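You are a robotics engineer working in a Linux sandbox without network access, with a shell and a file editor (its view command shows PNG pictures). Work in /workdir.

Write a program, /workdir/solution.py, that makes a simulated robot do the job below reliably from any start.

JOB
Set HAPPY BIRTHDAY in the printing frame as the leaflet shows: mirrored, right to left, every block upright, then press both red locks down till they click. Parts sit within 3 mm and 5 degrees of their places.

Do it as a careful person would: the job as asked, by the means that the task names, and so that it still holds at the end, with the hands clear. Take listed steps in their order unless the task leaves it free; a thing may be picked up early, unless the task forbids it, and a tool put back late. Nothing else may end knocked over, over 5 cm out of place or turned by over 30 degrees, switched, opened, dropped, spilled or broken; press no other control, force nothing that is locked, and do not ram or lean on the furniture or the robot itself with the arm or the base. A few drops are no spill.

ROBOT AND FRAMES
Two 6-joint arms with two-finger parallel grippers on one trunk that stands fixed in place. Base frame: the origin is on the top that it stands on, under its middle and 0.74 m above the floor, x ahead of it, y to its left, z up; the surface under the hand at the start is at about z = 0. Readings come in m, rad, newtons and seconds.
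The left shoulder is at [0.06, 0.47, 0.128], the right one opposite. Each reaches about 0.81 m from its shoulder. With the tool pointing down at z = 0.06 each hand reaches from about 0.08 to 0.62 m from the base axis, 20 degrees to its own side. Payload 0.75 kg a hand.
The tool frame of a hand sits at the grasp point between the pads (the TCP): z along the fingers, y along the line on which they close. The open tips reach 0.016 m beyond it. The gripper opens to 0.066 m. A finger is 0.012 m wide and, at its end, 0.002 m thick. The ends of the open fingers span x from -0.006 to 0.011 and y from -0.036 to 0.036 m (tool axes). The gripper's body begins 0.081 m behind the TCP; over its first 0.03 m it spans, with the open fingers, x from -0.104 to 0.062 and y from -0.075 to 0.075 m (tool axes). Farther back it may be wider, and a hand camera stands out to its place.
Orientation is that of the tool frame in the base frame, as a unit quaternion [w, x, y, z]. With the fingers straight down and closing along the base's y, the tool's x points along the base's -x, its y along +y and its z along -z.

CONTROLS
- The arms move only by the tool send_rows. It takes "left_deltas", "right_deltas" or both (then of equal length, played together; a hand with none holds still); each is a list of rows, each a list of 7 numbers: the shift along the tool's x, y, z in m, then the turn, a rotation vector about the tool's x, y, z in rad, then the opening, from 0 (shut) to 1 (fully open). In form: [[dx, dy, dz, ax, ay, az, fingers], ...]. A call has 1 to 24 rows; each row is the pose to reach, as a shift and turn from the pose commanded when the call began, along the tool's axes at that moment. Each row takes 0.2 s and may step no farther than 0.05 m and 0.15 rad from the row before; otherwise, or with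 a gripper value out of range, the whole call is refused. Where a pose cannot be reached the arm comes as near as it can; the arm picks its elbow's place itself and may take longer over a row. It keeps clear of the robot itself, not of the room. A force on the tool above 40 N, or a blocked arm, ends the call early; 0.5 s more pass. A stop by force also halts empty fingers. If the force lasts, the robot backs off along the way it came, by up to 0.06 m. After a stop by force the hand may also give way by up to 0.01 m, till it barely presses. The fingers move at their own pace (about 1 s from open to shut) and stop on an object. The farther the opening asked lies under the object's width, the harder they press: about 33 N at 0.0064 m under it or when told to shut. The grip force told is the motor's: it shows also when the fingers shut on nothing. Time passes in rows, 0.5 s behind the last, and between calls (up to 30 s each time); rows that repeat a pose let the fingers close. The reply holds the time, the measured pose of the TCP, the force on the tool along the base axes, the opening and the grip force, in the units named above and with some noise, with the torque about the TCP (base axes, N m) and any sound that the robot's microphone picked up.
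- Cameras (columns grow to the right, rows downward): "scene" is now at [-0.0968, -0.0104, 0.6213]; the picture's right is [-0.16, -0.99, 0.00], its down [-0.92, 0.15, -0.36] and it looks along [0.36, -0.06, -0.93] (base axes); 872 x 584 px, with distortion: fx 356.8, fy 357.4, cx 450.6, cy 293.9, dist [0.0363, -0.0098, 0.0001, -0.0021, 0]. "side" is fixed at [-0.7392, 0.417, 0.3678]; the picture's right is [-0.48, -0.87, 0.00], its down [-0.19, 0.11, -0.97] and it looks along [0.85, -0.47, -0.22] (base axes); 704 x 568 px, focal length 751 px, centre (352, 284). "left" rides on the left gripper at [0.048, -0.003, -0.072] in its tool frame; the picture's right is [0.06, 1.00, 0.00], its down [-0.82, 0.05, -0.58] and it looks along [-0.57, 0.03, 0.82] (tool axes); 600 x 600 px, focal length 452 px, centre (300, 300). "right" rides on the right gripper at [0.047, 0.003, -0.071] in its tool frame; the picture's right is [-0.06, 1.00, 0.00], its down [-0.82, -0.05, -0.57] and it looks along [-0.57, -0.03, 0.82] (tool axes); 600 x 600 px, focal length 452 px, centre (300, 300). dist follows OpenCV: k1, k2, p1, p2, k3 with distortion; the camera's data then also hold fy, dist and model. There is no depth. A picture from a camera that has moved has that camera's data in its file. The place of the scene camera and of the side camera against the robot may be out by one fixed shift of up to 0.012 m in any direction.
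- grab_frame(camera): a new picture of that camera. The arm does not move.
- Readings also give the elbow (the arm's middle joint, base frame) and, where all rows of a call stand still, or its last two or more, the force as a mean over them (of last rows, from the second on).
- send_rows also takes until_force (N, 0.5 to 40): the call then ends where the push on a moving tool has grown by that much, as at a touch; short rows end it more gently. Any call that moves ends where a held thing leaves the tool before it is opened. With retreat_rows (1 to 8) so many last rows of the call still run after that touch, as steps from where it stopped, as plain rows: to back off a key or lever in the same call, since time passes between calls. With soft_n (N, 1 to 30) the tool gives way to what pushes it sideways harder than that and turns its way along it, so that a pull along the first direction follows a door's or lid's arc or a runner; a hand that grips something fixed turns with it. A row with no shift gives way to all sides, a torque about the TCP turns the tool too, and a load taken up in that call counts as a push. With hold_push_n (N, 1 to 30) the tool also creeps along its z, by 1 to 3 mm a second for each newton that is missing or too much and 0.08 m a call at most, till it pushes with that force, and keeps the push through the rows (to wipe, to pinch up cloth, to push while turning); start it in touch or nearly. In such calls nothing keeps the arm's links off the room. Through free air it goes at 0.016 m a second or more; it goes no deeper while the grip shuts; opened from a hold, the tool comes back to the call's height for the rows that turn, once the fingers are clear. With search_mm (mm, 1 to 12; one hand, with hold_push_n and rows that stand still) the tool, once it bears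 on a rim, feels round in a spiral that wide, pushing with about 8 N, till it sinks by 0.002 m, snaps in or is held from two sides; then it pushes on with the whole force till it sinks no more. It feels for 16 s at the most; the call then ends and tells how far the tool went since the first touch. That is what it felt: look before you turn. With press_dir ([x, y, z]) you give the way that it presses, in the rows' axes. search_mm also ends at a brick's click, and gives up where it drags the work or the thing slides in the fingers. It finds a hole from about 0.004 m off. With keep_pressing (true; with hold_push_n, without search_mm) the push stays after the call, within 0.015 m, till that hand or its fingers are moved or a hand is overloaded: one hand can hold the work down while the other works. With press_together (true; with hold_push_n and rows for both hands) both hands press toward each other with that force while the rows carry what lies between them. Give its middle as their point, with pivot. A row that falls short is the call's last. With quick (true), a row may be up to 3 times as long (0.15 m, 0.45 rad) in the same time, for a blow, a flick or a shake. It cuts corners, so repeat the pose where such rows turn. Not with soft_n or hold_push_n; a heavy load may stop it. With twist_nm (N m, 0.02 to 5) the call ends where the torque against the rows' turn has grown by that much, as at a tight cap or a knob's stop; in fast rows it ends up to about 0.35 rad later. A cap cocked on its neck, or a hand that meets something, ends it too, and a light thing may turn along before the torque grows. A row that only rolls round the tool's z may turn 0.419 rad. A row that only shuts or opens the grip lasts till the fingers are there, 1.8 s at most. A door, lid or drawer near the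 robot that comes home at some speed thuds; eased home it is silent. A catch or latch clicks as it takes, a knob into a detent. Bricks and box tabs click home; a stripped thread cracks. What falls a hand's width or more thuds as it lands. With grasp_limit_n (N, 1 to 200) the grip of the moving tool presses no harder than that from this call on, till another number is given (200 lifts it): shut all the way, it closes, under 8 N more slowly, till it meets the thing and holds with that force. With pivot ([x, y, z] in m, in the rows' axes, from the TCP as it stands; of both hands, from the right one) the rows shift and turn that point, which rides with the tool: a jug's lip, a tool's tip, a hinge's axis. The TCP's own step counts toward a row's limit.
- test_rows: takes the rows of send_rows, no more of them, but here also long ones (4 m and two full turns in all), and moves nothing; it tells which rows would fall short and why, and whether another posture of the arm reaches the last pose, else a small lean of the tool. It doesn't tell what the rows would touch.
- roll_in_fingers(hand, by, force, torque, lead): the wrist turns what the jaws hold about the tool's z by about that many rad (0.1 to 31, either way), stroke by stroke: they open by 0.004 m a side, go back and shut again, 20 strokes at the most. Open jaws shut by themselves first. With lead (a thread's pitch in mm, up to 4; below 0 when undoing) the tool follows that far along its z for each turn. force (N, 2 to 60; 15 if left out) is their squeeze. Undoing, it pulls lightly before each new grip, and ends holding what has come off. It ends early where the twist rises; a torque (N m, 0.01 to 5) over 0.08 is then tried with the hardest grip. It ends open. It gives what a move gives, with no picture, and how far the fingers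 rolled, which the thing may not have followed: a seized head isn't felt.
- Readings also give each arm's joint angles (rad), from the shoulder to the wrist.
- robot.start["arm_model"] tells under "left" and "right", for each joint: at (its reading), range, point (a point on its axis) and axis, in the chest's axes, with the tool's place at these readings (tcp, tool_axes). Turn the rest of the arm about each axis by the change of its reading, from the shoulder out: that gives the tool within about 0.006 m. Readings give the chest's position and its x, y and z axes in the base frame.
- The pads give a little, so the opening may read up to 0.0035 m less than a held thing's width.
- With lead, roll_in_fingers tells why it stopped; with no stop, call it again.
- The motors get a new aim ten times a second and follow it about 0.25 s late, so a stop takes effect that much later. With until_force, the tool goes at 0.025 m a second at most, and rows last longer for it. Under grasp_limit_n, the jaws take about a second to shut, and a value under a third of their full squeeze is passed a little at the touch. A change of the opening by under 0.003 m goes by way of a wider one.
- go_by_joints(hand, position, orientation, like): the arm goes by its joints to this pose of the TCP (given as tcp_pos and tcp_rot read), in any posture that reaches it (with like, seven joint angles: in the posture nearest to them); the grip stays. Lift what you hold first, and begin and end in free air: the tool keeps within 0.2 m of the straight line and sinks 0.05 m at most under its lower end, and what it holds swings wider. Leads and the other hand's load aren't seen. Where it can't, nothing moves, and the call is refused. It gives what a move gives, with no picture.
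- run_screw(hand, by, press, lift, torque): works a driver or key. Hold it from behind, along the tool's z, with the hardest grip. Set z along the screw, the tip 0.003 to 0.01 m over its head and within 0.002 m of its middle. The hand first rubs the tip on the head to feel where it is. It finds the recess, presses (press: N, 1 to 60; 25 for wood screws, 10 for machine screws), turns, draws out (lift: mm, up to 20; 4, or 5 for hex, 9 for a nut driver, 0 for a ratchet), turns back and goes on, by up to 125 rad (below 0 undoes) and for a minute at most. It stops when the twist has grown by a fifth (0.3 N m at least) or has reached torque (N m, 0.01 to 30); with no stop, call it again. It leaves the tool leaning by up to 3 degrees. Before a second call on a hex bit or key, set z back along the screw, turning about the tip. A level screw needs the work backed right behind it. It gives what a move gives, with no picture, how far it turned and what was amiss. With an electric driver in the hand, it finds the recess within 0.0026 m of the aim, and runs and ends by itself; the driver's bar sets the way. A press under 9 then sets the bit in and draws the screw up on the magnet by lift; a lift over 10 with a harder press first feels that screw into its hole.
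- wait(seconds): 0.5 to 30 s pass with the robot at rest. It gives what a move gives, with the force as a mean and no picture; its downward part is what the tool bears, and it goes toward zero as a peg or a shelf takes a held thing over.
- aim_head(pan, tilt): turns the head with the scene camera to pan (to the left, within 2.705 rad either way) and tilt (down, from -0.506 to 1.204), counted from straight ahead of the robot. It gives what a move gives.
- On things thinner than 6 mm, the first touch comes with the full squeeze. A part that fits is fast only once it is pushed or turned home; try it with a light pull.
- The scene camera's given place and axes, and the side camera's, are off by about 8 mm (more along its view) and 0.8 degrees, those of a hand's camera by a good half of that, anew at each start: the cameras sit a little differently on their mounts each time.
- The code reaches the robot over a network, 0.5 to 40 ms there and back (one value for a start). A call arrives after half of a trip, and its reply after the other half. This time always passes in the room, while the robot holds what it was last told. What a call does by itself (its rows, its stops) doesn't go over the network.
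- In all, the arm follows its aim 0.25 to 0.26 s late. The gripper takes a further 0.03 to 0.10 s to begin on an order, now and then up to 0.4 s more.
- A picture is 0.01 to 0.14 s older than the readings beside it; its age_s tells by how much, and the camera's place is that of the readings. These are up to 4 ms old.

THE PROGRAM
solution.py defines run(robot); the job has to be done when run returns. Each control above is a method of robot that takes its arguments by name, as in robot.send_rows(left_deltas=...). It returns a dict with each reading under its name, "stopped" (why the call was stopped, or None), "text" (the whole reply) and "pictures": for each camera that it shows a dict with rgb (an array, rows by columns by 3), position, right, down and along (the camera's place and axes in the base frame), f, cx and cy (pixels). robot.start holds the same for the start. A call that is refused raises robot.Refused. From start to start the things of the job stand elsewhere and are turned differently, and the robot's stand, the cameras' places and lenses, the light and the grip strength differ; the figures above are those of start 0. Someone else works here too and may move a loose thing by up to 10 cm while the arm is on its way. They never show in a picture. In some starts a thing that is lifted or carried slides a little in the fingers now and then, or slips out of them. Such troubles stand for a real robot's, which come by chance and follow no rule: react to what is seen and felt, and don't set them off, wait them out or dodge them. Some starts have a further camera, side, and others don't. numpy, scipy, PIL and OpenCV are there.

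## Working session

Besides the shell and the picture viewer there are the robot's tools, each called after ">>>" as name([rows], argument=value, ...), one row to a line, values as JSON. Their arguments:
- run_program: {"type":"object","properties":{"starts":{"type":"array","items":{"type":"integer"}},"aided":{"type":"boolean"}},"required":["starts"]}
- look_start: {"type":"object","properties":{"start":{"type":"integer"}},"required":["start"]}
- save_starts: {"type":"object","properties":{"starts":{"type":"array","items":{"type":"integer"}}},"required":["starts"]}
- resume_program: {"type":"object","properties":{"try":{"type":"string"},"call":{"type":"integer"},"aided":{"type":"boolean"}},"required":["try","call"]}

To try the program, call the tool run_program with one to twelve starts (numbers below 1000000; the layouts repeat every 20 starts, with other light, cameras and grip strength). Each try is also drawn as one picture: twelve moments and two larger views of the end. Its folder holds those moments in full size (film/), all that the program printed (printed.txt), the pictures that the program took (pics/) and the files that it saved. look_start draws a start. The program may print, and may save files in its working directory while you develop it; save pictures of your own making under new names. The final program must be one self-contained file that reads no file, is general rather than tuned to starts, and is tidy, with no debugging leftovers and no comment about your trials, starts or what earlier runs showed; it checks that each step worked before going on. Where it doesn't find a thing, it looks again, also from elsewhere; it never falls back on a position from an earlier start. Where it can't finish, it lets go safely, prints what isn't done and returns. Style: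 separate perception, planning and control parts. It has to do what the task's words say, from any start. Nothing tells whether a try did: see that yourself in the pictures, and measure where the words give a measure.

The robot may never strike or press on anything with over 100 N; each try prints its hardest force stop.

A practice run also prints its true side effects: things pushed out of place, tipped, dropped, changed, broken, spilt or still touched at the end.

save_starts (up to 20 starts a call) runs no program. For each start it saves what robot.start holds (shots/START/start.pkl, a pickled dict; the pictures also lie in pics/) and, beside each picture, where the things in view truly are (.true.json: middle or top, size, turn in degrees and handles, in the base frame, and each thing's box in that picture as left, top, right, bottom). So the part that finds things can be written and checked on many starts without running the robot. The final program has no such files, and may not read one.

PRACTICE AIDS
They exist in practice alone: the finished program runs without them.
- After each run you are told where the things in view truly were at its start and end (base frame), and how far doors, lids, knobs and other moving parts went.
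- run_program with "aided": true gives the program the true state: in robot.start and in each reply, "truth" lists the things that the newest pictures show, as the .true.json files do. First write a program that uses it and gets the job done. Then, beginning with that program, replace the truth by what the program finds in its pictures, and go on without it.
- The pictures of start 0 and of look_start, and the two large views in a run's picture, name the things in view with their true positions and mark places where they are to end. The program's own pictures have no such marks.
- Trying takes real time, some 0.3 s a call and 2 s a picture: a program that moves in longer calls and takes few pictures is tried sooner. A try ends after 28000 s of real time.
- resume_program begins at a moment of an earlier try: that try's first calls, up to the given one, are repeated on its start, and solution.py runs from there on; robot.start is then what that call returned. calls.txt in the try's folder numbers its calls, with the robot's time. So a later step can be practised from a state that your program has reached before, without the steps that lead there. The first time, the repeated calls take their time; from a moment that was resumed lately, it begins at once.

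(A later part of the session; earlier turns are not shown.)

```bash
cd /workdir && ls && wc -l parts/*.py && cat build.py && cat parts/a_base.py parts/b_models.py
```

```text
blockviews.pkl
build.py
cal.pkl
dev.py
devshim.py
explore_lib.py
fitlib.py
frameviews.pkl
frameviews2.pkl
frameviews3.pkl
kin.py
mont.py
parts
pics
plot.py
runs
shots
solution.py
start0
t1.py
t10.py
t11.py
t12.py
t13.py
t14.py
t15.py
t16.py
t17.py
t18.py
t19.py
t2.py
t20.py
t21.py
t22.py
t23.py
t3.py
t4.py
t5.py
t6.py
t7.py
t8.py
t9.py
tr.py
v
x1.py
   99 parts/a_base.py
  144 parts/b_models.py
  178 parts/c_view.py
  275 parts/d_things.py
   84 parts/e_body.py
   68 parts/f_plan.py
  130 parts/g_arm.py
  143 parts/h_job.py
 1121 total
import glob,sys
src=''.join(open(f).read()+('\n' if 0 else '') for f in sorted(glob.glob('/workdir/parts/[a-y]_*.py')))
src=src.replace('\n\n# =====','\n\n\n# =====').replace('\n\n\n\n# =====','\n\n\n# =====').replace('import Rotation\n\n\n','import Rotation\n\n')
if 'final' in sys.argv: src=''.join(l for l in src.splitlines(True) if not l.rstrip().endswith('# dev'))
else: src+=open('/workdir/devshim.py').read()
for a in sys.argv[1:]:
    if a.endswith('.py'): src+='\n'+open(a).read()
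open('/workdir/solution.py','w').write(src);compile(src,'s','exec');print(len(src.splitlines()),'lines')
"""Set HAPPY BIRTHDAY in a printing frame, mirrored and right to left, and lock both rows.

Lengths are in millimetres and angles in radians unless a name says otherwise. The file runs from
geometry and models over perception and planning to control and the job itself.
"""
import itertools
from dataclasses import dataclass, field, replace
from functools import cached_property, lru_cache

import cv2
import numpy as np
from numpy.lib.stride_tricks import sliding_window_view
from scipy.ndimage import gaussian_filter1d, map_coordinates
from scipy.optimize import least_squares
from scipy.spatial.transform import Rotation

# ======================================================================================================
# Geometry
# ======================================================================================================

DEG = np.pi / 180
UP = np.array([0.0, 0.0, 1.0])


def vec(*values):
    return np.array(values, float)


def unit(v):
    return v / np.linalg.norm(v, axis=-1, keepdims=True)


def turn(rotvec):
    return Rotation.from_rotvec(rotvec).as_matrix()


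def rotvec_of(matrix):
    return Rotation.from_matrix(matrix).as_rotvec()


def wrap(angle, period=2 * np.pi):
    return (angle + period / 2) % period - period / 2


@dataclass(frozen=True)
class Pose:
    """A rigid placement: x_outer = R x_inner + p."""
    R: np.ndarray
    p: np.ndarray

    @staticmethod
    def at(x=0.0, y=0.0, z=0.0, yaw=0.0):
        return Pose(turn(yaw * UP), vec(x, y, z))

    @staticmethod
    def from_step(step):
        """From six numbers: a shift, then a rotation vector."""
        return Pose(turn(step[3:]), np.array(step[:3], float))

    def __matmul__(self, other):
        return Pose(self.R @ other.R, self.R @ other.p + self.p)

    def __call__(self, points):
        return np.asarray(points, float) @ self.R.T + self.p

    @property
    def inv(self):
        return Pose(self.R.T, -self.R.T @ self.p)

    @property
    def step(self):
        return np.r_[self.p, rotvec_of(self.R)]

    @property
    def yaw(self):
        return np.arctan2(self.R[1, 0] - self.R[0, 1], self.R[0, 0] + self.R[1, 1])

    @property
    def tilt(self):
        return np.arccos(np.clip(self.R[2, 2], -1, 1))

    def shifted(self, shift):
        return Pose(self.R, self.p + shift)

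    def levelled(self):
        return Pose.at(*self.p, self.yaw)

    def error_to(self, other):
        """Shift and rotation vector, in the outer axes, that lead to the other pose."""
        return np.r_[other.p - self.p, rotvec_of(other.R @ self.R.T)]

    def toward(self, other, share):
        error = self.error_to(other) * share
        return Pose(turn(error[3:]) @ self.R, self.p + error[:3])


def box_corners(low, high):
    return np.array(list(itertools.product(*zip(low, high))), float)


# ======================================================================================================
# What the things are like
#
# The frame and every part have their origin under their middle. x points to the top of the letters,
# y to the left (toward the locks), z up.
# ======================================================================================================

CANDLES, LOCK = "candles", "lock"
ROWS = ((CANDLES, "H", "A", "P", "P", "Y", CANDLES), tuple("BIRTHDAY"))  # far row first, each from the right

FRAME_HALF = (58.0, 105.0)
FRAME_TOP = 16.0
FRAME_FLOOR, CHANNEL_RIM = 7.4, 15.5
ROW_X = (25.0, -25.0)
CHANNEL_HALF = (12.9, 88.9)
BAR_X, BAR_HALF_LENGTH, BAR_TOP = (-54.2, -45.0), 50.2, 16.45
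DOT_Y, DOT_RADIUS = 80.85, 3.9
TRAY_TOP = 8.0

DEPTH = 25.0  # of every part, across the channel
WIDTHS = {CANDLES: 28.0, "A": 23.0, "B": 20.0, "D": 22.0, "E": 19.0, "H": 21.0, "I": 12.0, "L": 17.0,
          "P": 19.0, "R": 20.0, "T": 20.0, "Y": 22.0, LOCK: 15.5}
BODY_HEIGHT, GLYPH_TOP = 20.0, 23.0
LOCK_HEIGHT, LOCK_ROUNDING = 19.5, 1.5
GLYPH_HALF_HEIGHT, STROKE = 10.5, 3.6
GLYPH_SCALE = 20  # raster cells to the millimetre


def arc(u, v, radius, start_deg, end_deg):
    angles = np.linspace(start_deg, end_deg, 16) * DEG
    return [(u + radius * np.cos(a), v + radius * np.sin(a)) for a in angles]


def bowl(stem, u, top, bottom):
    return [(stem, top)] + arc(u, (top + bottom) / 2, (top - bottom) / 2, 90, 270) + [(stem, bottom)]


def upright(u):
    return [(u, -12), (u, 12)]


def crossbar(left, right, v):
    return [(left, v), (right, v)]


# Middle lines of the mirrored glyphs as they are seen from above: u to the right, v up.
STROKES = {
    "A": [[(-8.3, -12.5), (0.4, 12.5)], [(8.3, -12.5), (-0.4, 12.5)], crossbar(-5, 5, -4.8)],
    "B": [upright(6.4), bowl(6.4, -1.5, 8.7, 0.45), bowl(6.4, -1.8, 0.45, -8.7)],
    "D": [upright(7.2), [(7.2, 8.7)] + arc(0, 1.5, 7.2, 90, 180) + arc(0, -1.5, 7.2, 180, 270) + [(7.2, -8.7)]],
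    "E": [upright(5.7), crossbar(-7.5, 5, 8.7), crossbar(-5.1, 5, 0), crossbar(-7.5, 5, -8.7)],
    "H": [upright(-6.8), upright(6.8), crossbar(-6, 6, 0)],
    "I": [upright(0), crossbar(-4.5, 4.5, 8.7), crossbar(-4.5, 4.5, -8.7)],
    "L": [upright(5.0), crossbar(-6.8, 5, -8.7)],
    "P": [upright(5.9), bowl(5.9, -1.0, 8.7, -1.2)],
    "R": [upright(6.3), bowl(6.3, -1.8, 8.7, -0.7), [(-0.6, -1.2), (-8.2, -12.5)]],
    "T": [upright(0), crossbar(-8, 8, 8.7)],
    "Y": [[(0, -12), (0, -1.2), (-8.3, 12.5)], [(0, -1.2), (8.3, 12.5)]],
    CANDLES: [[(u, -12), (u, 1.7)] for u in (-8.4, 0, 8.4)],
}
FLAMES = [[(u, 10.7)] + arc(u, 5.2, 2.4, 155, 385) for u in (-8.4, 0, 8.4)]


@lru_cache
def glyph_raster(kind):
    """The glyph as a picture of 32 mm square, seen from above with the top of the letter up."""
    middle = 16 * GLYPH_SCALE
    shapes = list(FLAMES) if kind == CANDLES else []
    for line in map(np.array, STROKES[kind]):
        for a, b in zip(line[:-1], line[1:]):
            side = unit(vec(a[1] - b[1], b[0] - a[0])) * STROKE / 2
            shapes.append([a + side, b + side, b - side, a - side])
        shapes += [arc(u, v, STROKE / 2, 0, 360) for u, v in line[1:-1]]
    raster = np.zeros((2 * middle + 1, 2 * middle + 1), np.uint8)
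    for shape in shapes:
        cv2.fillPoly(raster, [np.round(middle + np.array(shape) * (1, -1) * GLYPH_SCALE).astype(np.int32)], 1)
    raster[abs(np.arange(len(raster)) - middle) > GLYPH_HALF_HEIGHT * GLYPH_SCALE] = 0
    return raster


def on_glyph(kind, points):
    cells = np.clip(np.round((16 - points[..., :2]) * GLYPH_SCALE).astype(int), 0, 32 * GLYPH_SCALE)
    return glyph_raster(kind)[cells[..., 0], cells[..., 1]] > 0


@lru_cache
def glyph_outline(kind):
    """Points on the glyph's outline, away from its corners, and their outward normals."""
    points, normals = [], []
    for contour in cv2.findContours(glyph_raster(kind), cv2.RETR_LIST, cv2.CHAIN_APPROX_NONE)[0]:
        line = np.c_[16 - contour[:, 0, ::-1] / GLYPH_SCALE, np.zeros(len(contour))]
        if len(line) < 3 * GLYPH_SCALE:
            continue
        ahead, behind = unit(np.roll(line, -14, 0) - line), unit(line - np.roll(line, 14, 0))
        chosen = np.flatnonzero((ahead * behind).sum(1) > 0.9)[::GLYPH_SCALE]
        normal = np.cross(unit(ahead + behind)[chosen], UP)
        normal[on_glyph(kind, line[chosen] + 0.3 * normal)] *= -1
        points.append(line[chosen])
        normals.append(normal)
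    return np.vstack(points), np.vstack(normals)


def half_size(kind):
    return DEPTH / 2, WIDTHS[kind] / 2


def body_height(kind):
    return LOCK_HEIGHT if kind == LOCK else BODY_HEIGHT


def full_height(kind):
    return LOCK_HEIGHT if kind == LOCK else GLYPH_TOP


def part_corners(kind):
    x, y = half_size(kind)
    return box_corners((-x, -y, 0), (x, y, full_height(kind)))



@dataclass(eq=False)
class Part:
    kind: str
    pose: Pose

    @property
    def corners(self):
        return self.pose(part_corners(self.kind))

    @property
    def middle(self):
        return self.pose(full_height(self.kind) / 2 * UP)


# The outline of a finger as its hand's camera sees it, in the tool's axes with y counted from the pad:
# down the outer edge, across the end and up the inner edge.
FINGER = vec((13.9, 13.7, -10.7), (8.55, 1.73, 16.4), (8.55, 0, 16.4), (-1.3, -0.1, 16.3), (-14.7, 3.6, -20.7))
PAD_END = vec(3.3, 0, 16.4)  # midway between the ends of the pads
FULL_OPENING = 66.0


def finger_outline(opening, side):
    return (FINGER + (0, opening / 2, 0)) * (1, side, 1)
```

```bash
cd /workdir && cat parts/c_view.py parts/d_things.py
```

```text
# ======================================================================================================
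# Perception: pictures and the fitting of edge models
# ======================================================================================================

LIGHT, WOOD, YELLOW, RED, BARE = range(5)  # the measures of a pixel; BARE is low on the ink of a glyph
LEAST_CONTRAST = vec(0.015, 0.012, 0.015, 0.025, 0.025)


def blur(image, sigma):
    return cv2.GaussianBlur(image, (0, 0), sigma)


def camera_pose(picture):
    axes = np.array([picture["right"], picture["down"], picture["along"]]).T
    return Pose(Rotation.from_matrix(axes).as_matrix(), 1000 * np.array(picture["position"]))


class View:
    """A picture, balanced so that the table is grey, with the pose of its camera."""

    def __init__(self, picture, pose=None, white=(1.0, 1.0, 1.0)):
        self.rgb = picture["rgb"].astype(np.float32) / np.float32(white)
        self.pose = camera_pose(picture) if pose is None else pose
        self.focal = vec(picture["f"], picture.get("fy", picture["f"]))
        self.centre = vec(picture["cx"], picture["cy"]) - 0.5
        self.distortion = picture.get("dist")
        self.hidden = np.zeros(self.rgb.shape[:2], np.uint8)

    @cached_property
    def features(self):
        """Log brightness, three colour measures that shadows leave unchanged, and a mix of both."""
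        r, g, b = cv2.split(self.rgb)
        total = r + g + b + 15
        near, wide = blur(total, 2), blur(total, 10)
        return [np.log(total), (r - b) / near, (g - b) / near, (r - g) / near, (2 * r - b) / wide]

    @cached_property
    def warmth(self):
        return blur(self.rgb[..., 0] - self.rgb[..., 2], 0.6)

    def project(self, points):
        local = self.pose.inv(points)
        flat = local[..., :2] / np.maximum(local[..., 2:], 1.0)
        if self.distortion is not None:
            k1, k2, p1, p2, k3 = self.distortion
            x, y = flat[..., 0], flat[..., 1]
            r2 = np.minimum(x * x + y * y, 3.0)
            gain = 1 + k1 * r2 + k2 * r2 ** 2 + k3 * r2 ** 3
            flat = np.stack([x * gain + 2 * p1 * x * y + p2 * (r2 + 2 * x * x),
                             y * gain + 2 * p2 * x * y + p1 * (r2 + 2 * y * y)], -1)
        return flat * self.focal + self.centre

    def shows(self, pixels, hidden=None, margin=4):
        hidden = self.hidden if hidden is None else hidden
        size = vec(*hidden.shape[::-1])
        inside = ((pixels >= margin) & (pixels < size - margin - 1)).all(-1)
        cols, rows = np.moveaxis(np.clip(pixels, 0, size - 1).astype(int), -1, 0)
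        return inside & (hidden[rows, cols] == 0)

    def hiding(self, solids, grow=4):
        """The hidden pixels together with the outlines of some convex solids."""
        hidden = self.hidden.copy()
        for corners in solids:
            hull = cv2.convexHull(np.clip(self.project(corners), -5000, 5000).astype(np.int32))
            cv2.fillConvexPoly(hidden, hull, 1)
            cv2.polylines(hidden, [hull], True, 1, 2 * grow + 1)
        return hidden

    def sample(self, image, points, hidden=None):
        """Values of an image at a 2-D array of world points, and which of them are in sight."""
        pixels = np.clip(self.project(points), -5000, 5000).astype(np.float32)
        values = cv2.remap(image, pixels, None, cv2.INTER_LINEAR, borderMode=cv2.BORDER_REPLICATE)
        return values, self.shows(pixels, hidden, margin=0)


class Edges:
    """Points on the edges of a model, each with the colour measure that changes across it.

    A sign of +1 says that the measure rises toward the outer side, -1 that it falls, 0 either.
    """

    def __init__(self):
        self.rows = []

    def add(self, points, along, outward, feature, sign, weight=1.0):
        points = np.atleast_2d(points)
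        columns = [points, along, outward, [feature, sign, weight]]
        self.rows.append(np.hstack([np.broadcast_to(c, points.shape) for c in columns]))

    def line(self, start, end, outward, feature, sign, spacing, weight=1.0, inset=1.0):
        start, end = np.array(start, float), np.array(end, float)
        length = np.linalg.norm(end - start)
        count = max(1, round((length - 2 * inset) / spacing))
        steps = inset + (np.arange(count) + 0.5) / count * (length - 2 * inset)
        along = (end - start) / length
        self.add(start + steps[:, None] * along, along, outward, feature, sign, weight)

    @property
    def table(self):
        return np.vstack(self.rows) if self.rows else np.zeros((0, 12))


@dataclass
class Fit:
    pose: Pose
    seen: np.ndarray         # edge points in sight, counted by colour measure
    matched: np.ndarray      # of those, the ones that lie on an edge of the picture
    information: np.ndarray  # about a step of the pose in its own axes

    def support(self, *features):
        features = list(features) or slice(None)
        return self.matched[features].sum() / max(self.seen[features].sum(), 1)


def edge_profiles(view, table, pose, reach, hidden):
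    """For the edge points in sight: their rows, pixels, normals and the contrast along those normals."""
    pixels = view.project(pose(table[:, 0:3]))
    visible = view.shows(pixels, hidden)
    table, pixels = table[visible], pixels[visible]
    along = unit(view.project(pose(table[:, 0:3] + 0.1 * table[:, 3:6])) - pixels)
    normals = np.stack([along[:, 1], -along[:, 0]], 1)
    outward = view.project(pose(table[:, 0:3] + 0.1 * table[:, 6:9])) - pixels
    normals *= np.where((outward * normals).sum(1) < 0, -1, 1)[:, None]
    offsets = np.arange(-reach - 3, reach + 3.1, 0.5)
    grid = (pixels[:, None, None] + offsets[:, None, None] * normals[:, None, None]
            + np.arange(-2, 3)[:, None] * along[:, None, None])
    values = np.zeros(grid.shape[:2])
    for feature in np.unique(table[:, 9]).astype(int):
        own = table[:, 9] == feature
        values[own] = map_coordinates(view.features[feature], [grid[own, ..., 1], grid[own, ..., 0]],
                                      order=1, mode="nearest").mean(2) / LEAST_CONTRAST[feature]
    slope = 2 * gaussian_filter1d(values, 1.6, axis=1, order=1)[:, 5:-5]
    contrast = np.where(table[:, 10:11] == 0, abs(slope), slope * table[:, 10:11])
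    return table, pixels, normals, offsets[5:-5], contrast


def find_edges(view, table, pose, reach, hidden):
    """As edge_profiles, but with the offset of the best edge on each normal (nan if there is none)."""
    table, pixels, normals, offsets, contrast = edge_profiles(view, table, pose, reach, hidden)
    before, here, after = contrast[:, :-2], contrast[:, 1:-1], contrast[:, 2:]
    peaks = np.where((here >= before) & (here > after) & (here > 1), here, 0)
    best = np.argmax(peaks * np.exp(-0.5 * (offsets[1:-1] / reach) ** 2), 1)
    a, b, c, peak = (x[np.arange(len(table)), best] for x in (before, here, after, peaks))
    found = offsets[1:-1][best] + 0.25 * (a - c) / np.minimum(a - 2 * b + c, -1e-9)
    return table, pixels, normals, np.where(peak > 0, found, np.nan)


def fit_edges(view, model, pose, spread, reaches, hidden=None, expected=None):
    """Move a model until its edges lie on those of the picture.

    model(eye, reach) gives the edges that a camera at eye (in the model's axes) can rely on. spread
    says how far the pose may lie from the expected one: a shift and a turn in the model's own axes.
    """
    expected = pose if expected is None else expected
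    prior = np.diag(np.asarray(spread, float) ** -2)
    nudges = [Pose.from_step(step) for step in 1e-4 * np.eye(6)]
    for reach in reaches:
        table = model(pose.inv(view.pose.p), reach).table
        table, pixels, normals, found = find_edges(view, table, pose, reach, hidden)
        have = ~np.isnan(found)
        points, normals, weight = table[have, :3], normals[have], table[have, 11]
        targets = (pixels[have] * normals).sum(1) + found[have]

        def misses(trial):
            return (view.project(trial(points)) * normals).sum(1) - targets

        for scale in np.maximum(reach * vec(0.8, 0.4, 0.25, 0.15, 0.12), 0.5):
            miss = misses(pose)
            jacobian = np.stack([(misses(pose @ nudge) - miss) * 1e4 for nudge in nudges], 1)
            weighted = jacobian.T * weight / (1 + (miss / scale) ** 2) ** 2 / max(1.0, scale) ** 2
            information = weighted @ jacobian
            pull = weighted @ miss + prior @ (expected.inv @ pose).step
            pose = pose @ Pose.from_step(-np.linalg.solve(information + prior, pull))
    features = table[:, 9].astype(int)
    matched = features[have][abs(misses(pose)) < 1.2]
    return Fit(pose, np.bincount(features, minlength=5), np.bincount(matched, minlength=5), information)


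# ======================================================================================================
# Perception: fingers, frame and parts
# ======================================================================================================

WORK_AREA = ((-20.0, 330.0), (-440.0, 440.0))
MATCH_CELL, MATCH_HALF, MATCH_SHIFT = 0.8, 26, 11  # a template's cell; its half size and its shifts, in cells
MATCH_YAWS = np.arange(-180, 180, 10) * DEG


def white_of(picture):
    """The colour of the table: that of the less wood-coloured among the well lit pixels."""
    pixels = picture["rgb"][::4, ::4].reshape(-1, 3).astype(float)
    pixels = pixels[pixels.sum(1) > 0.5 * np.percentile(pixels.sum(1), 80)]
    shares = 3 * pixels / pixels.sum(1, keepdims=True)
    warmth = shares[:, 0] - shares[:, 2]
    return np.median(shares[warmth <= np.percentile(warmth, 40)], 0)


def plan_grid(x_range, y_range, z, cell):
    """Points of a level plane, laid out as a picture from above: +x up, +y to the left."""
    x, y = np.meshgrid(np.arange(x_range[1], x_range[0] - cell / 2, -cell),
                       np.arange(y_range[1], y_range[0] - cell / 2, -cell), indexing="ij")
    return np.stack([x, y, np.full_like(x, z)], -1)


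def blobs(mask, grid, least_area, most_area):
    """The points of each patch of a mask over a grid of 1 mm."""
    count, labels, stats, _ = cv2.connectedComponentsWithStats(mask.astype(np.uint8))
    return [grid[labels == k] for k in range(1, count) if least_area <= stats[k, cv2.CC_STAT_AREA] <= most_area]


def disc(radius):
    return cv2.getStructuringElement(cv2.MORPH_ELLIPSE, (2 * radius + 1, 2 * radius + 1))


# ---- fingers -----------------------------------------------------------------------------------------

def finger_solids(opening):
    """What the fingers hide from their hand's camera, as convex solids in the tool's axes."""
    solids = []
    for side in (1, -1):
        outline = finger_outline(opening, side)
        root = [outline[1] + 2.6 * (outline[0] - outline[1]), outline[3] + 1.9 * (outline[4] - outline[3])]
        solids.append(np.vstack([outline, root, root[1] + (0, 40 * side, 0)]))
    return solids


def fit_mount(picture, mount, opening):
    """Where a hand's camera really sits on the tool, by the fingers in its picture; None if unclear."""
    def model(eye, reach):
        edges = Edges()
        for side in (1, -1):
            outline = finger_outline(opening, side)
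            edges.line(outline[0], outline[1], (1, 0, 0), LIGHT, 1, 1.2)
            edges.line(outline[2], outline[3], (0, -side, 0), LIGHT, 1, 0.6)
            edges.line(outline[3], outline[4], (0, -side, 0), LIGHT, 1, 1.5)
        return edges

    fit = fit_edges(View(picture, mount), model, Pose.at(), [4] * 3 + [0.004] * 3, (60, 40, 20, 10, 5, 3, 2))
    return fit.pose.inv @ mount if fit.support() > 0.75 else None


# ---- frame -------------------------------------------------------------------------------------------

def rectangle_sides(x_range, y_range, z):
    """Start, end and outward direction of each side."""
    (x0, x1), (y0, y1) = x_range, y_range
    return [(vec(x1, y0, z), vec(x1, y1, z), vec(1, 0, 0)), (vec(x0, y0, z), vec(x0, y1, z), vec(-1, 0, 0)),
            (vec(x0, y1, z), vec(x1, y1, z), vec(0, 1, 0)), (vec(x0, y0, z), vec(x1, y0, z), vec(0, -1, 0))]


def wall_angle(eye, start, end, facing, height):
    """The angle under which a wall below an edge appears; negative if it is turned away."""
    nearest = np.clip(eye, start, end)
    return height * ((eye - nearest) @ facing) / max(eye[2] - start[2], 1) / np.linalg.norm(eye - nearest)


def frame_model(eye, reach):
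    """The coloured marks first; the grey edges, which are easily mixed up, only once the fit is close."""
    edges = Edges()
    for start, end, outward in rectangle_sides(BAR_X, (-BAR_HALF_LENGTH, BAR_HALF_LENGTH), BAR_TOP):
        edges.line(start, end, outward, YELLOW if reach > 4 else LIGHT, -1, 3 if outward[0] else 1.2, weight=2)
    around = np.array([turn(k * 30 * DEG * UP)[:, 0] for k in range(12)])
    for x in ROW_X:
        edges.add(vec(x, DOT_Y, FRAME_FLOOR) + DOT_RADIUS * around, np.cross(UP, around), around, RED, -1, 2)
    if reach > 9:
        return edges
    (x, y), (across, along) = FRAME_HALF, CHANNEL_HALF
    for start, end, outward in rectangle_sides((-x, x), (-y, y), FRAME_TOP):
        angle = wall_angle(eye, start, end, outward, FRAME_TOP)
        if not -0.002 < angle < 0.009:
            edges.line(start, end, outward, LIGHT, 0 if angle < 0 else -1, 4)
    if reach > 4:
        return edges
    wall = (CHANNEL_RIM - FRAME_FLOOR) * UP
    for x in ROW_X:
        for start, end, outward in rectangle_sides((x - across, x + across), (-along, along), CHANNEL_RIM):
            if wall_angle(eye, start, end, -outward, wall[2]) > 0.009:
                edges.line(start, end, outward, LIGHT, 1, 4 if outward[0] else 2, weight=0.5)
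                edges.line(start - wall, end - wall, outward, LIGHT, -1, 4 if outward[0] else 2, weight=0.5)
    return edges


def spot_frames(view):
    """Rough poses of the frame, from patches that look like its yellow bar; the likeliest first."""
    grid = plan_grid(*WORK_AREA, BAR_TOP, 1.0)
    yellow, in_sight = view.sample(blur(view.features[YELLOW], 1), grid)
    red, _ = view.sample(view.features[RED], grid)
    found = []
    for points in blobs((yellow > 0.15) & (yellow > 1.3 * red) & in_sight, grid, 400, 2000):
        (x, y), sides, degrees = cv2.minAreaRect(points[:, :2].astype(np.float32))
        yaw = wrap((degrees + (90 if sides[0] > sides[1] else 0)) * DEG, np.pi)
        misfit = abs(max(sides) - 2 * BAR_HALF_LENGTH) / 20 + abs(min(sides) - np.ptp(BAR_X)) / 6
        if misfit < 2:
            found.append((misfit, Pose.at(x, y, 0, yaw) @ Pose.at(-np.mean(BAR_X))))
    return [pose for _, pose in sorted(found, key=lambda item: item[0])]


def fit_frame(view, guess, solids=(), rough=False):
    """The frame near a guess, behind some solids; None if the picture does not bear it out."""
    hidden = view.hiding(solids)
    spread = [8, 8, 8, 0.05, 0.05, 0.05] if rough else [3, 3, 1.5, 0.008, 0.008, 0.03]
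    fit = fit_edges(view, frame_model, guess, spread, (30, 15, 8, 6, 3, 2) if rough else (14, 8, 6, 3, 2), hidden)
    return fit if fit.support() > 0.55 and fit.matched.sum() > 40 else None


# ---- parts -------------------------------------------------------------------------------------------

def add_glyph_edges(edges, kind, eye):
    """The border between the raised glyph, its flanks included, and the wood."""
    points, normals = glyph_outline(kind)
    rays = eye - points - GLYPH_TOP * UP
    facing = ((rays * normals).sum(1) > 0)[:, None]
    sweep = rays / rays[:, 2:] * (GLYPH_TOP - BODY_HEIGHT) * np.where(facing, 1, -1)
    free = ~np.any([on_glyph(kind, points + 0.8 * normals + share * sweep) for share in np.linspace(0, 1, 4)], 0)
    behind = points + 0.5 * normals + np.where(facing, 0, sweep)
    free &= (abs(behind[:, :2]) < half_size(kind)).all(1)
    points = points + np.where(facing, BODY_HEIGHT, GLYPH_TOP) * UP
    edges.add(points[free], np.cross(UP, normals[free]), normals[free], BARE, 1)


def add_outline_edges(edges, kind, eye):
    """The outline of a part's body against things of another colour."""
    rounding, colour = (LOCK_ROUNDING, RED) if kind == LOCK else (0.0, WOOD)
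    half = vec(*half_size(kind), body_height(kind) / 2) - rounding
    middle, axes = body_height(kind) / 2 * UP, np.eye(3)
    for (i, j, k), a, b in itertools.product(((0, 1, 2), (1, 2, 0), (2, 0, 1)), (1, -1), (1, -1)):
        centre = middle + a * half[i] * axes[i] + b * half[j] * axes[j]
        ray = eye - centre
        if (a * ray[i] > 0) != (b * ray[j] > 0):
            outward = unit(np.cross(ray, axes[k]))
            outward *= np.sign(outward @ (centre - middle))
            centre += rounding * outward
            edges.line(centre - half[k] * axes[k], centre + half[k] * axes[k], outward, colour, -1, 1.0)


def fit_part(view, part, spread, outline=False, solids=(), reaches=(6, 3, 2)):
    """The pose of a part near where it is thought to be. Use the outline only if no wood lies behind."""
    def model(eye, reach):
        edges = Edges()
        if part.kind != LOCK:
            add_glyph_edges(edges, part.kind, eye)
        if part.kind == LOCK or outline:
            add_outline_edges(edges, part.kind, eye)
        return edges

    return fit_edges(view, model, part.pose, spread, reaches, view.hiding(solids))


@lru_cache
def glyph_templates(kind):
    """For each of the yaws tried: the glyph and the block's top face, seen from above."""
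    half = MATCH_CELL * MATCH_HALF
    grid = plan_grid((-half, half), (-half, half), 0, MATCH_CELL)
    points = np.array([Pose.at(yaw=-yaw)(grid) for yaw in MATCH_YAWS])
    return on_glyph(kind, points), (abs(points[..., :2]) < half_size(kind)).all(-1)


def match_glyph(view, spot, kind):
    """The upright block of a kind that best matches the picture round a spot on its top, and how well."""
    half, side = MATCH_CELL * (MATCH_HALF + MATCH_SHIFT), 2 * MATCH_HALF + 1
    grid = plan_grid((-half, half), (-half, half), 0, MATCH_CELL) + spot
    wood, in_sight = view.sample(view.warmth, grid)
    windows = sliding_window_view(wood * in_sight, (side, side)).reshape(-1, side * side).T
    ray = spot - view.pose.p
    sweep = ray[:2] / -ray[2] * (GLYPH_TOP - BODY_HEIGHT) / MATCH_CELL
    shifts = [np.round(share * sweep).astype(int) for share in (0, 0.5, 1)]
    glyphs, tops = glyph_templates(kind)
    dark = np.any([np.roll(glyphs, shift, (1, 2)) for shift in shifts], 0)
    masks = (np.roll(tops, shifts[-1], (1, 2)) | dark).reshape(len(dark), -1).astype(np.float32)
    area = masks.sum(1, keepdims=True)
    light = masks - dark.reshape(len(dark), -1)
    light = unit(light - masks * light.sum(1, keepdims=True) / area)
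    variance = masks @ windows ** 2 - (masks @ windows) ** 2 / area
    scores = light @ windows / np.sqrt(np.maximum(variance, 0) + 9 * area)
    yaw, place = np.unravel_index(scores.argmax(), scores.shape)
    row, column = divmod(place, 2 * MATCH_SHIFT + 1)
    foot = grid[row + MATCH_HALF, column + MATCH_HALF] - GLYPH_TOP * UP
    return Part(kind, Pose.at(*foot, MATCH_YAWS[yaw])), scores.max()


def glyph_spots(view, z):
    """Where narrow colourless strokes lie within wood, taken to be at the height z."""
    grid = plan_grid(*WORK_AREA, z, 1.0)
    wood, in_sight = view.sample(view.warmth, grid)
    filled = cv2.morphologyEx(wood * in_sight, cv2.MORPH_CLOSE, disc(5))
    strokes = np.clip((filled - wood) / np.maximum(filled, 25) - 0.3, 0, 0.4) * 2.5 * in_sight
    density = blur(cv2.filter2D(strokes, -1, disc(12) / disc(12).sum()), 3)
    return list(grid[(density > 0.07) & (density == cv2.dilate(density, disc(9)))])


def red_patches(view, z):
    grid = plan_grid(*WORK_AREA, z, 1.0)
    red, in_sight = view.sample(blur(view.features[RED], 0.7), grid)
    return blobs((red > 0.22) & in_sight, grid, 180, 1200)


def match_lock(view, patch, foot_z):
    """The upright lock whose outline best covers a red patch, and how well."""
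    def outline(points):
        return cv2.convexHull(view.project(points).astype(np.float32))

    seen, (x, y, _) = outline(patch), patch.mean(0)
    best_score, best = -1, None
    for yaw in np.arange(-90, 90, 5) * DEG:
        lock = Part(LOCK, Pose.at(x, y, foot_z, yaw))
        drawn = outline(lock.corners)
        shared = cv2.intersectConvexConvex(seen, drawn)[0]
        score = shared / (cv2.contourArea(seen) + cv2.contourArea(drawn) - shared)
        if score > best_score:
            best_score, best = score, lock
    return best, best_score


def in_plain_sight(view, spot):
    """Whether a part at this spot would be seen whole, and steeply enough to read."""
    return unit(view.pose.p - spot)[2] > 0.7 and view.shows(view.project(spot + box_corners((-13, -13, 0), (13, 13, 0)))).all()


def read_block(view, spot, kinds):
    """The block under a spot and how sure that is: the best matches of the kinds are tried on the edges."""
    matches = sorted((match_glyph(view, spot, kind) for kind in kinds), key=lambda match: -match[1])
    tried = []
    for part, score in matches[:3]:
        fit = fit_part(view, part, [1.5, 1.5, 2.5, 0.005, 0.005, 0.1], reaches=(5, 3, 2))
        tried.append((Part(part.kind, fit.pose), (2 * score + fit.support()) / 3))
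    return max(tried, key=lambda match: match[1])


def read_lock(view, patch):
    part, _ = match_lock(view, patch, TRAY_TOP)
    fit = fit_part(view, part, [3, 3, 2, 0.005, 0.005, 0.2], reaches=(10, 6, 3, 2))
    return Part(LOCK, Pose.at(*fit.pose.p, wrap(fit.pose.yaw, np.pi))), fit.support()


def find_parts(view):
    found = [read_block(view, spot, STROKES) for spot in glyph_spots(view, TRAY_TOP + GLYPH_TOP) if in_plain_sight(view, spot)]
    found += [read_lock(view, patch) for patch in red_patches(view, TRAY_TOP + 10) if in_plain_sight(view, patch.mean(0))]
    note([(p.kind, round(float(s), 2)) for p, s in found])  # dev
    for part, _ in found:
        if part.kind in "HI":
            part.pose = Pose.at(*part.pose.p, wrap(part.pose.yaw, np.pi))
    return [part for part, score in found if score > 0.72]


def locate(view, part):
    if part.kind == LOCK:
        seen, score = read_lock(view, min(red_patches(view, TRAY_TOP + 10), key=lambda p: np.linalg.norm(p.mean(0) - part.middle)))
    else:
        seen, score = read_block(view, np.r_[part.pose.p[:2], TRAY_TOP + GLYPH_TOP], [part.kind])
        if part.kind in "HI":
            seen.pose = Pose.at(*seen.pose.p, wrap(seen.pose.yaw, np.pi))
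    note("locate", score)  # dev
    return seen
```

```bash
cd /workdir && cat parts/e_body.py parts/f_plan.py parts/g_arm.py
```

```text
# ======================================================================================================
# Perception: where the hands really are
# ======================================================================================================

JOINTS = [0, 1, 3, 4, 5, 6]  # the robot lists a seventh that it doesn't have


def read_tool(reading, side):
    w, x, y, z = reading[f"{side}_tcp_rot"]
    return Pose(Rotation.from_quat([x, y, z, w]).as_matrix(), 1000 * np.array(reading[f"{side}_tcp_pos"]))


class Chain:
    """The joints of an arm as the robot describes them."""

    def __init__(self, start, side):
        model, chest = start["arm_model"][side], np.array(start["chest position"])
        self.zero = np.array(model["at"])[JOINTS]
        self.limits = np.array(model["range"])[JOINTS].T
        self.axes = unit(np.array(model["axis"])[JOINTS])
        self.points = 1000 * (np.array(model["point"])[JOINTS] + chest)
        self.tool = Pose(turn(rotvec_of(np.array(model["tool_axes"]).T)), 1000 * (np.array(model["tcp"]) + chest))

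    def forward(self, joints):
        """The tool's pose and its Jacobian."""
        link, axes, points = Pose.at(), [], []
        for axis, point, R in zip(self.axes, self.points, turn(self.axes * (joints - self.zero)[:, None])):
            axes.append(link.R @ axis)
            points.append(link(point))
            link = link @ Pose(R, point - R @ point)
        tool = link @ self.tool
        return tool, np.hstack([np.cross(axes, tool.p - points), axes]).T

    def inverse(self, goal, joints):
        """The joint angles for a pose, in the posture nearest to the given ones."""
        for _ in range(40):
            tool, jacobian = self.forward(joints)
            step = np.linalg.lstsq(jacobian, tool.error_to(goal), rcond=None)[0]
            joints = joints + step * min(1.0, 0.4 / max(abs(step).max(), 1e-9))
            if abs(step).max() < 1e-4:
                break
        return joints


@dataclass
class Body:
    """An arm as it truly is: its joints are off their readings, and its camera off its mount."""
    chain: Chain
    mount: Pose
    offsets: np.ndarray = field(default_factory=lambda: np.zeros(6))
    flange: Pose = Pose.at()

    def tool(self, joints):
        return self.chain.forward(joints + self.offsets)[0] @ self.flange

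    def joints_for(self, tool, near):
        return self.chain.inverse(tool @ self.flange.inv, near + self.offsets) - self.offsets


def calibrate(body, sightings):
    """The body and the frame's pose that explain some sightings of the frame, and the worst misfit.

    A sighting holds the joint readings, the frame's pose as the camera saw it and that fit's information.
    """
    spread = np.r_[0.008, 0.02, 0.02, [0.04] * 3, [0.7] * 3, [0.002] * 3, 100, 100, 1]
    noise = np.diag(np.r_[[0.12] * 3, [0.0008] * 3] ** 2)
    weights = [np.linalg.cholesky(np.linalg.inv(np.linalg.inv(information + 1e-3 * np.eye(6)) + noise)).T
               for _, _, information in sightings]
    first = body.tool(sightings[0][0]) @ body.mount @ sightings[0][1]

    def unpack(x):
        frame = Pose.at(first.p[0] + x[12], first.p[1] + x[13], 0, first.yaw + x[14])
        return replace(body, offsets=x[:6], flange=Pose.from_step(x[6:12])), frame

    def misfits(x):
        trial, frame = unpack(x)
        return np.array([(frame.inv @ trial.tool(joints) @ trial.mount @ seen).step for joints, seen, _ in sightings])

    def residuals(x):
        return np.concatenate([w @ miss for w, miss in zip(weights, misfits(x))] + [x / spread])

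    best = least_squares(residuals, np.zeros(15), x_scale=spread).x
    return *unpack(best), np.linalg.norm(misfits(best)[:, :3], axis=1).max()

# ======================================================================================================
# Planning
# ======================================================================================================

GRIP_HEIGHT = 10.5  # of the fingers' ends over a part's foot: they stay clear of the frame when it is set
CARRY_HEIGHT = 44.0  # of a carried part's foot: over all that stands on the trays and in the frame
ENTRY_GAP = 3.5  # between a block and its neighbour as it is lowered


@dataclass(eq=False)
class Slot:
    """A place in the frame, and the part that has been set there (its pose in the frame's axes)."""
    kind: str
    row: int
    place: Pose
    part: Part = None


def lay_out():
    """The slots in the order of the leaflet: the far row, the near row, then the locks."""
    blocks, locks = [], []
    for row, kinds in enumerate(ROWS):
        end = -CHANNEL_HALF[1]
        for kind in kinds:
            blocks.append(Slot(kind, row, Pose.at(ROW_X[row], end + WIDTHS[kind] / 2, FRAME_FLOOR)))
            end += WIDTHS[kind]
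        locks.append(Slot(LOCK, row, Pose.at(ROW_X[row], (end + CHANNEL_HALF[1]) / 2, FRAME_FLOOR)))
    return blocks + locks


def hand_down(x, y, z, yaw):
    """A tool pose with the fingers pointing down and the camera toward the heading yaw."""
    return Pose.at(x, y, z, yaw) @ Pose(np.diag([1.0, -1.0, -1.0]), np.zeros(3))


def grip_on(kind, sign):
    """The tool in a part's axes. It closes across the part's depth, with the camera toward its own arm.

    On a narrow part the pads sit to the left, so that they don't reach over the neighbour on the right.
    """
    aside = max(0.0, 8.5 - WIDTHS[kind] / 2)
    return hand_down(0, aside, GRIP_HEIGHT, sign * 90 * DEG) @ Pose.at(*-PAD_END)


def viewpoint(spot, height, heading):
    """A tool pose at some height from which the camera has a spot in plain sight, ahead of the fingers."""
    back = 0.5 * (height + 71 - spot[2]) - 47
    return hand_down(spot[0] + back * np.cos(heading), spot[1] + back * np.sin(heading), height, heading)


def calibration_poses(frame, sign):
    """Tool poses round the frame that differ enough to tell the joints' errors apart."""
    views = ((0, 45, 150, 0), (25, -30, 95, 14), (-25, 5, 70, -14), (15, 75, 80, -8))
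    return [frame @ hand_down(x, sign * y, z, sign * (90 + yaw) * DEG) for x, y, z, yaw in views]


def search_spots(scene):
    """Spots that cover all that is wood-coloured or red in the scene picture, bar the frame's marks."""
    grid = plan_grid((30, 300), (-380, 380), 12, 1.0)
    wood, red, yellow, light = (scene.sample(blur(scene.features[k], 1), grid)[0] for k in (WOOD, RED, YELLOW, LIGHT))
    bar = cv2.dilate(((yellow > 0.15) & (yellow > 1.3 * red)).astype(np.uint8), disc(5)) > 0
    spots = []
    for points in blobs((wood > 0.07) & (light > 4.8) & ~bar, grid, 200, np.inf):
        centred = points - points.mean(0)
        along = centred @ np.linalg.svd(centred, full_matrices=False)[2][0]
        spots += [band.mean(0) for band in np.array_split(points[np.argsort(along)], int(np.ptp(along) // 100) + 1)]
    return spots

# ======================================================================================================
# Control
# ======================================================================================================

TRAVEL, GENTLE, CREEP = 30.0, 12.0, 4.0  # the longest step of a row
MOST_ROWS = 24
SAG = vec(0, 10, 0, 0, 18, 0) / 1000  # how far the joints come to rest from their commands, at first guess
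STICTION = vec(6, 12, 8, 2, 2.5, 5) / 1000  # how far a command must lead a joint before that follows
NEGLIGIBLE = vec(0.7, 0.8, 0.8, 2, 2, 4) / 1000


class Setback(Exception):
    """A step didn't work; the text says what was found."""


class Slack:
    """Learns how each soft joint trails its command: by its sag, and by its stiction against the motion."""

    def __init__(self):
        self.state = np.c_[SAG, STICTION]
        self.covariance = np.array([np.diag([0.01, 0.3 * s]) ** 2 for s in STICTION])

    def command(self, joints, directions):
        return joints - self.state[:, 0] + self.state[:, 1] * directions

    def learn(self, commanded, reached, directions, distance):
        """Update by a move through free air; a joint that wasn't driven tells nothing."""
        if abs(reached - commanded - SAG).max() > 0.06:
            return
        self.covariance[:, 0, 0] += (3e-5 * distance) ** 2 + 0.0005 ** 2
        self.covariance[:, 1, 1] += 0.0002 ** 2
        for k in np.flatnonzero(directions):
            h, covariance = vec(1, -directions[k]), self.covariance[k]
            gain = covariance @ h / (h @ covariance @ h + 0.001 ** 2)
            self.state[k] += gain * (reached[k] - commanded[k] - h @ self.state[k])
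            self.covariance[k] = covariance - np.outer(gain, h @ covariance)
        self.state[:, 1] = np.clip(self.state[:, 1], 0.3 * STICTION, 2.5 * STICTION)


class Arm:
    """One arm with its gripper and camera. Poses are those of the true tool, as far as that is known."""

    def __init__(self, robot, side):
        self.robot, self.side, self.sign = robot, side, 1 if side == "left" else -1
        self.chain = Chain(robot.start, side)
        self.read_mount = read_tool(robot.start, side).inv @ camera_pose(robot.start["pictures"][side])
        self.body = Body(self.chain, self.read_mount)
        self.slack = Slack()
        self.white = np.ones(3)
        self.joints = self.chain.zero
        self.take_reading(robot.start)
        self.commanded = self.chain.forward(self.joints - SAG)[0]
        self.opening = self.width

    @property
    def tool(self):
        return self.body.tool(self.joints)

    @property
    def heading(self):
        """The way that the camera stands out from the tool when this arm works."""
        return self.sign * 90 * DEG

    def take_reading(self, reading):
        self.reading = reading
        self.width = 1000 * reading[f"{self.side}_gripper_width"]
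        self.joints = self.chain.inverse(read_tool(reading, self.side), self.joints)

    def snap(self):
        return self.robot.grab_frame(camera=self.side)["pictures"][self.side]

    def view_of(self, picture):
        view = View(picture, self.tool @ self.body.mount, self.white)
        view.hidden = view.hiding([self.tool(solid) for solid in finger_solids(self.width)], grow=6)
        return view

    def look(self):
        return self.view_of(self.snap())

    def send(self, poses, **options):
        """Command some poses, one a row. Returns why the robot stopped early, or None."""
        for first in range(0, len(poses), MOST_ROWS):
            batch = poses[first:first + MOST_ROWS]
            steps = [(self.commanded.inv @ pose).step for pose in batch]
            rows = [[*step[:3] / 1000, *step[3:], min(self.opening / FULL_OPENING, 1.0)] for step in steps]
            self.take_reading(self.robot.send_rows(**{f"{self.side}_deltas": np.array(rows).tolist()}, **options))
            self.commanded = batch[-1]
            if self.reading["stopped"]:
                note("STOPPED", self.reading["stopped"])  # dev
                self.commanded = read_tool(self.reading, self.side)
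                raise Setback(self.reading["stopped"])
        return None

    def move(self, *goals, pace=TRAVEL, touching=False, **options):
        """Go through some poses in straight lines, with every joint led by its slack."""
        start, joints, poses = self.tool, self.joints, []
        origin, before = start, joints  # dev
        distance = 0.0
        for goal in goals:
            error = start.error_to(goal)
            length = max(np.linalg.norm(error[:3]), 300 * np.linalg.norm(error[3:]))
            shares = np.sin(np.linspace(0, np.pi / 2, int(np.pi / 2 * length / pace) + 2)) ** 2
            for share, stride in zip(shares[1:], np.diff(shares)):
                previous, joints = joints, self.body.joints_for(start.toward(goal, share), joints)
                directions = np.sign(joints - previous) * (abs(joints - previous) > stride * NEGLIGIBLE)
                command = self.slack.command(joints, directions)
                poses.append(self.chain.forward(command)[0])
            start, distance = goal, distance + length
        stopped = self.send(poses + poses[-1:], **options)
        if not stopped and not touching:
            self.slack.learn(command, self.joints, directions, distance)
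        TRACE.append(dict(side=self.side, before=before, want=joints, command=command, got=self.joints, directions=directions, state=self.slack.state.copy(), touching=touching, pace=pace, distance=distance, error=goal.error_to(self.tool), force=self.reading[self.side + "_force"], moment=self.reading[self.side + "_moment"], goal=goal.p, call=self.robot.count))  # dev
        return stopped

    def settle(self, goal, tolerance, tries=5):
        """Nudge the hand till it is at the goal. The tolerance is in the tool's axes. True if it got there."""
        for attempt in range(tries + 1):
            miss = (goal.inv @ self.tool).step
            if (abs(miss[:3]) < tolerance).all() and np.linalg.norm(miss[3:]) < 1.0 * DEG:
                note("settled", attempt, miss[:3], miss[3:] / DEG)  # dev
                return True
            if attempt < tries:
                self.move(goal, pace=CREEP)
        note("NOT settled", miss[:3], miss[3:] / DEG)  # dev
        return False

    def set_opening(self, opening, **options):
        self.opening = opening
        return self.send([self.commanded], **options)
```

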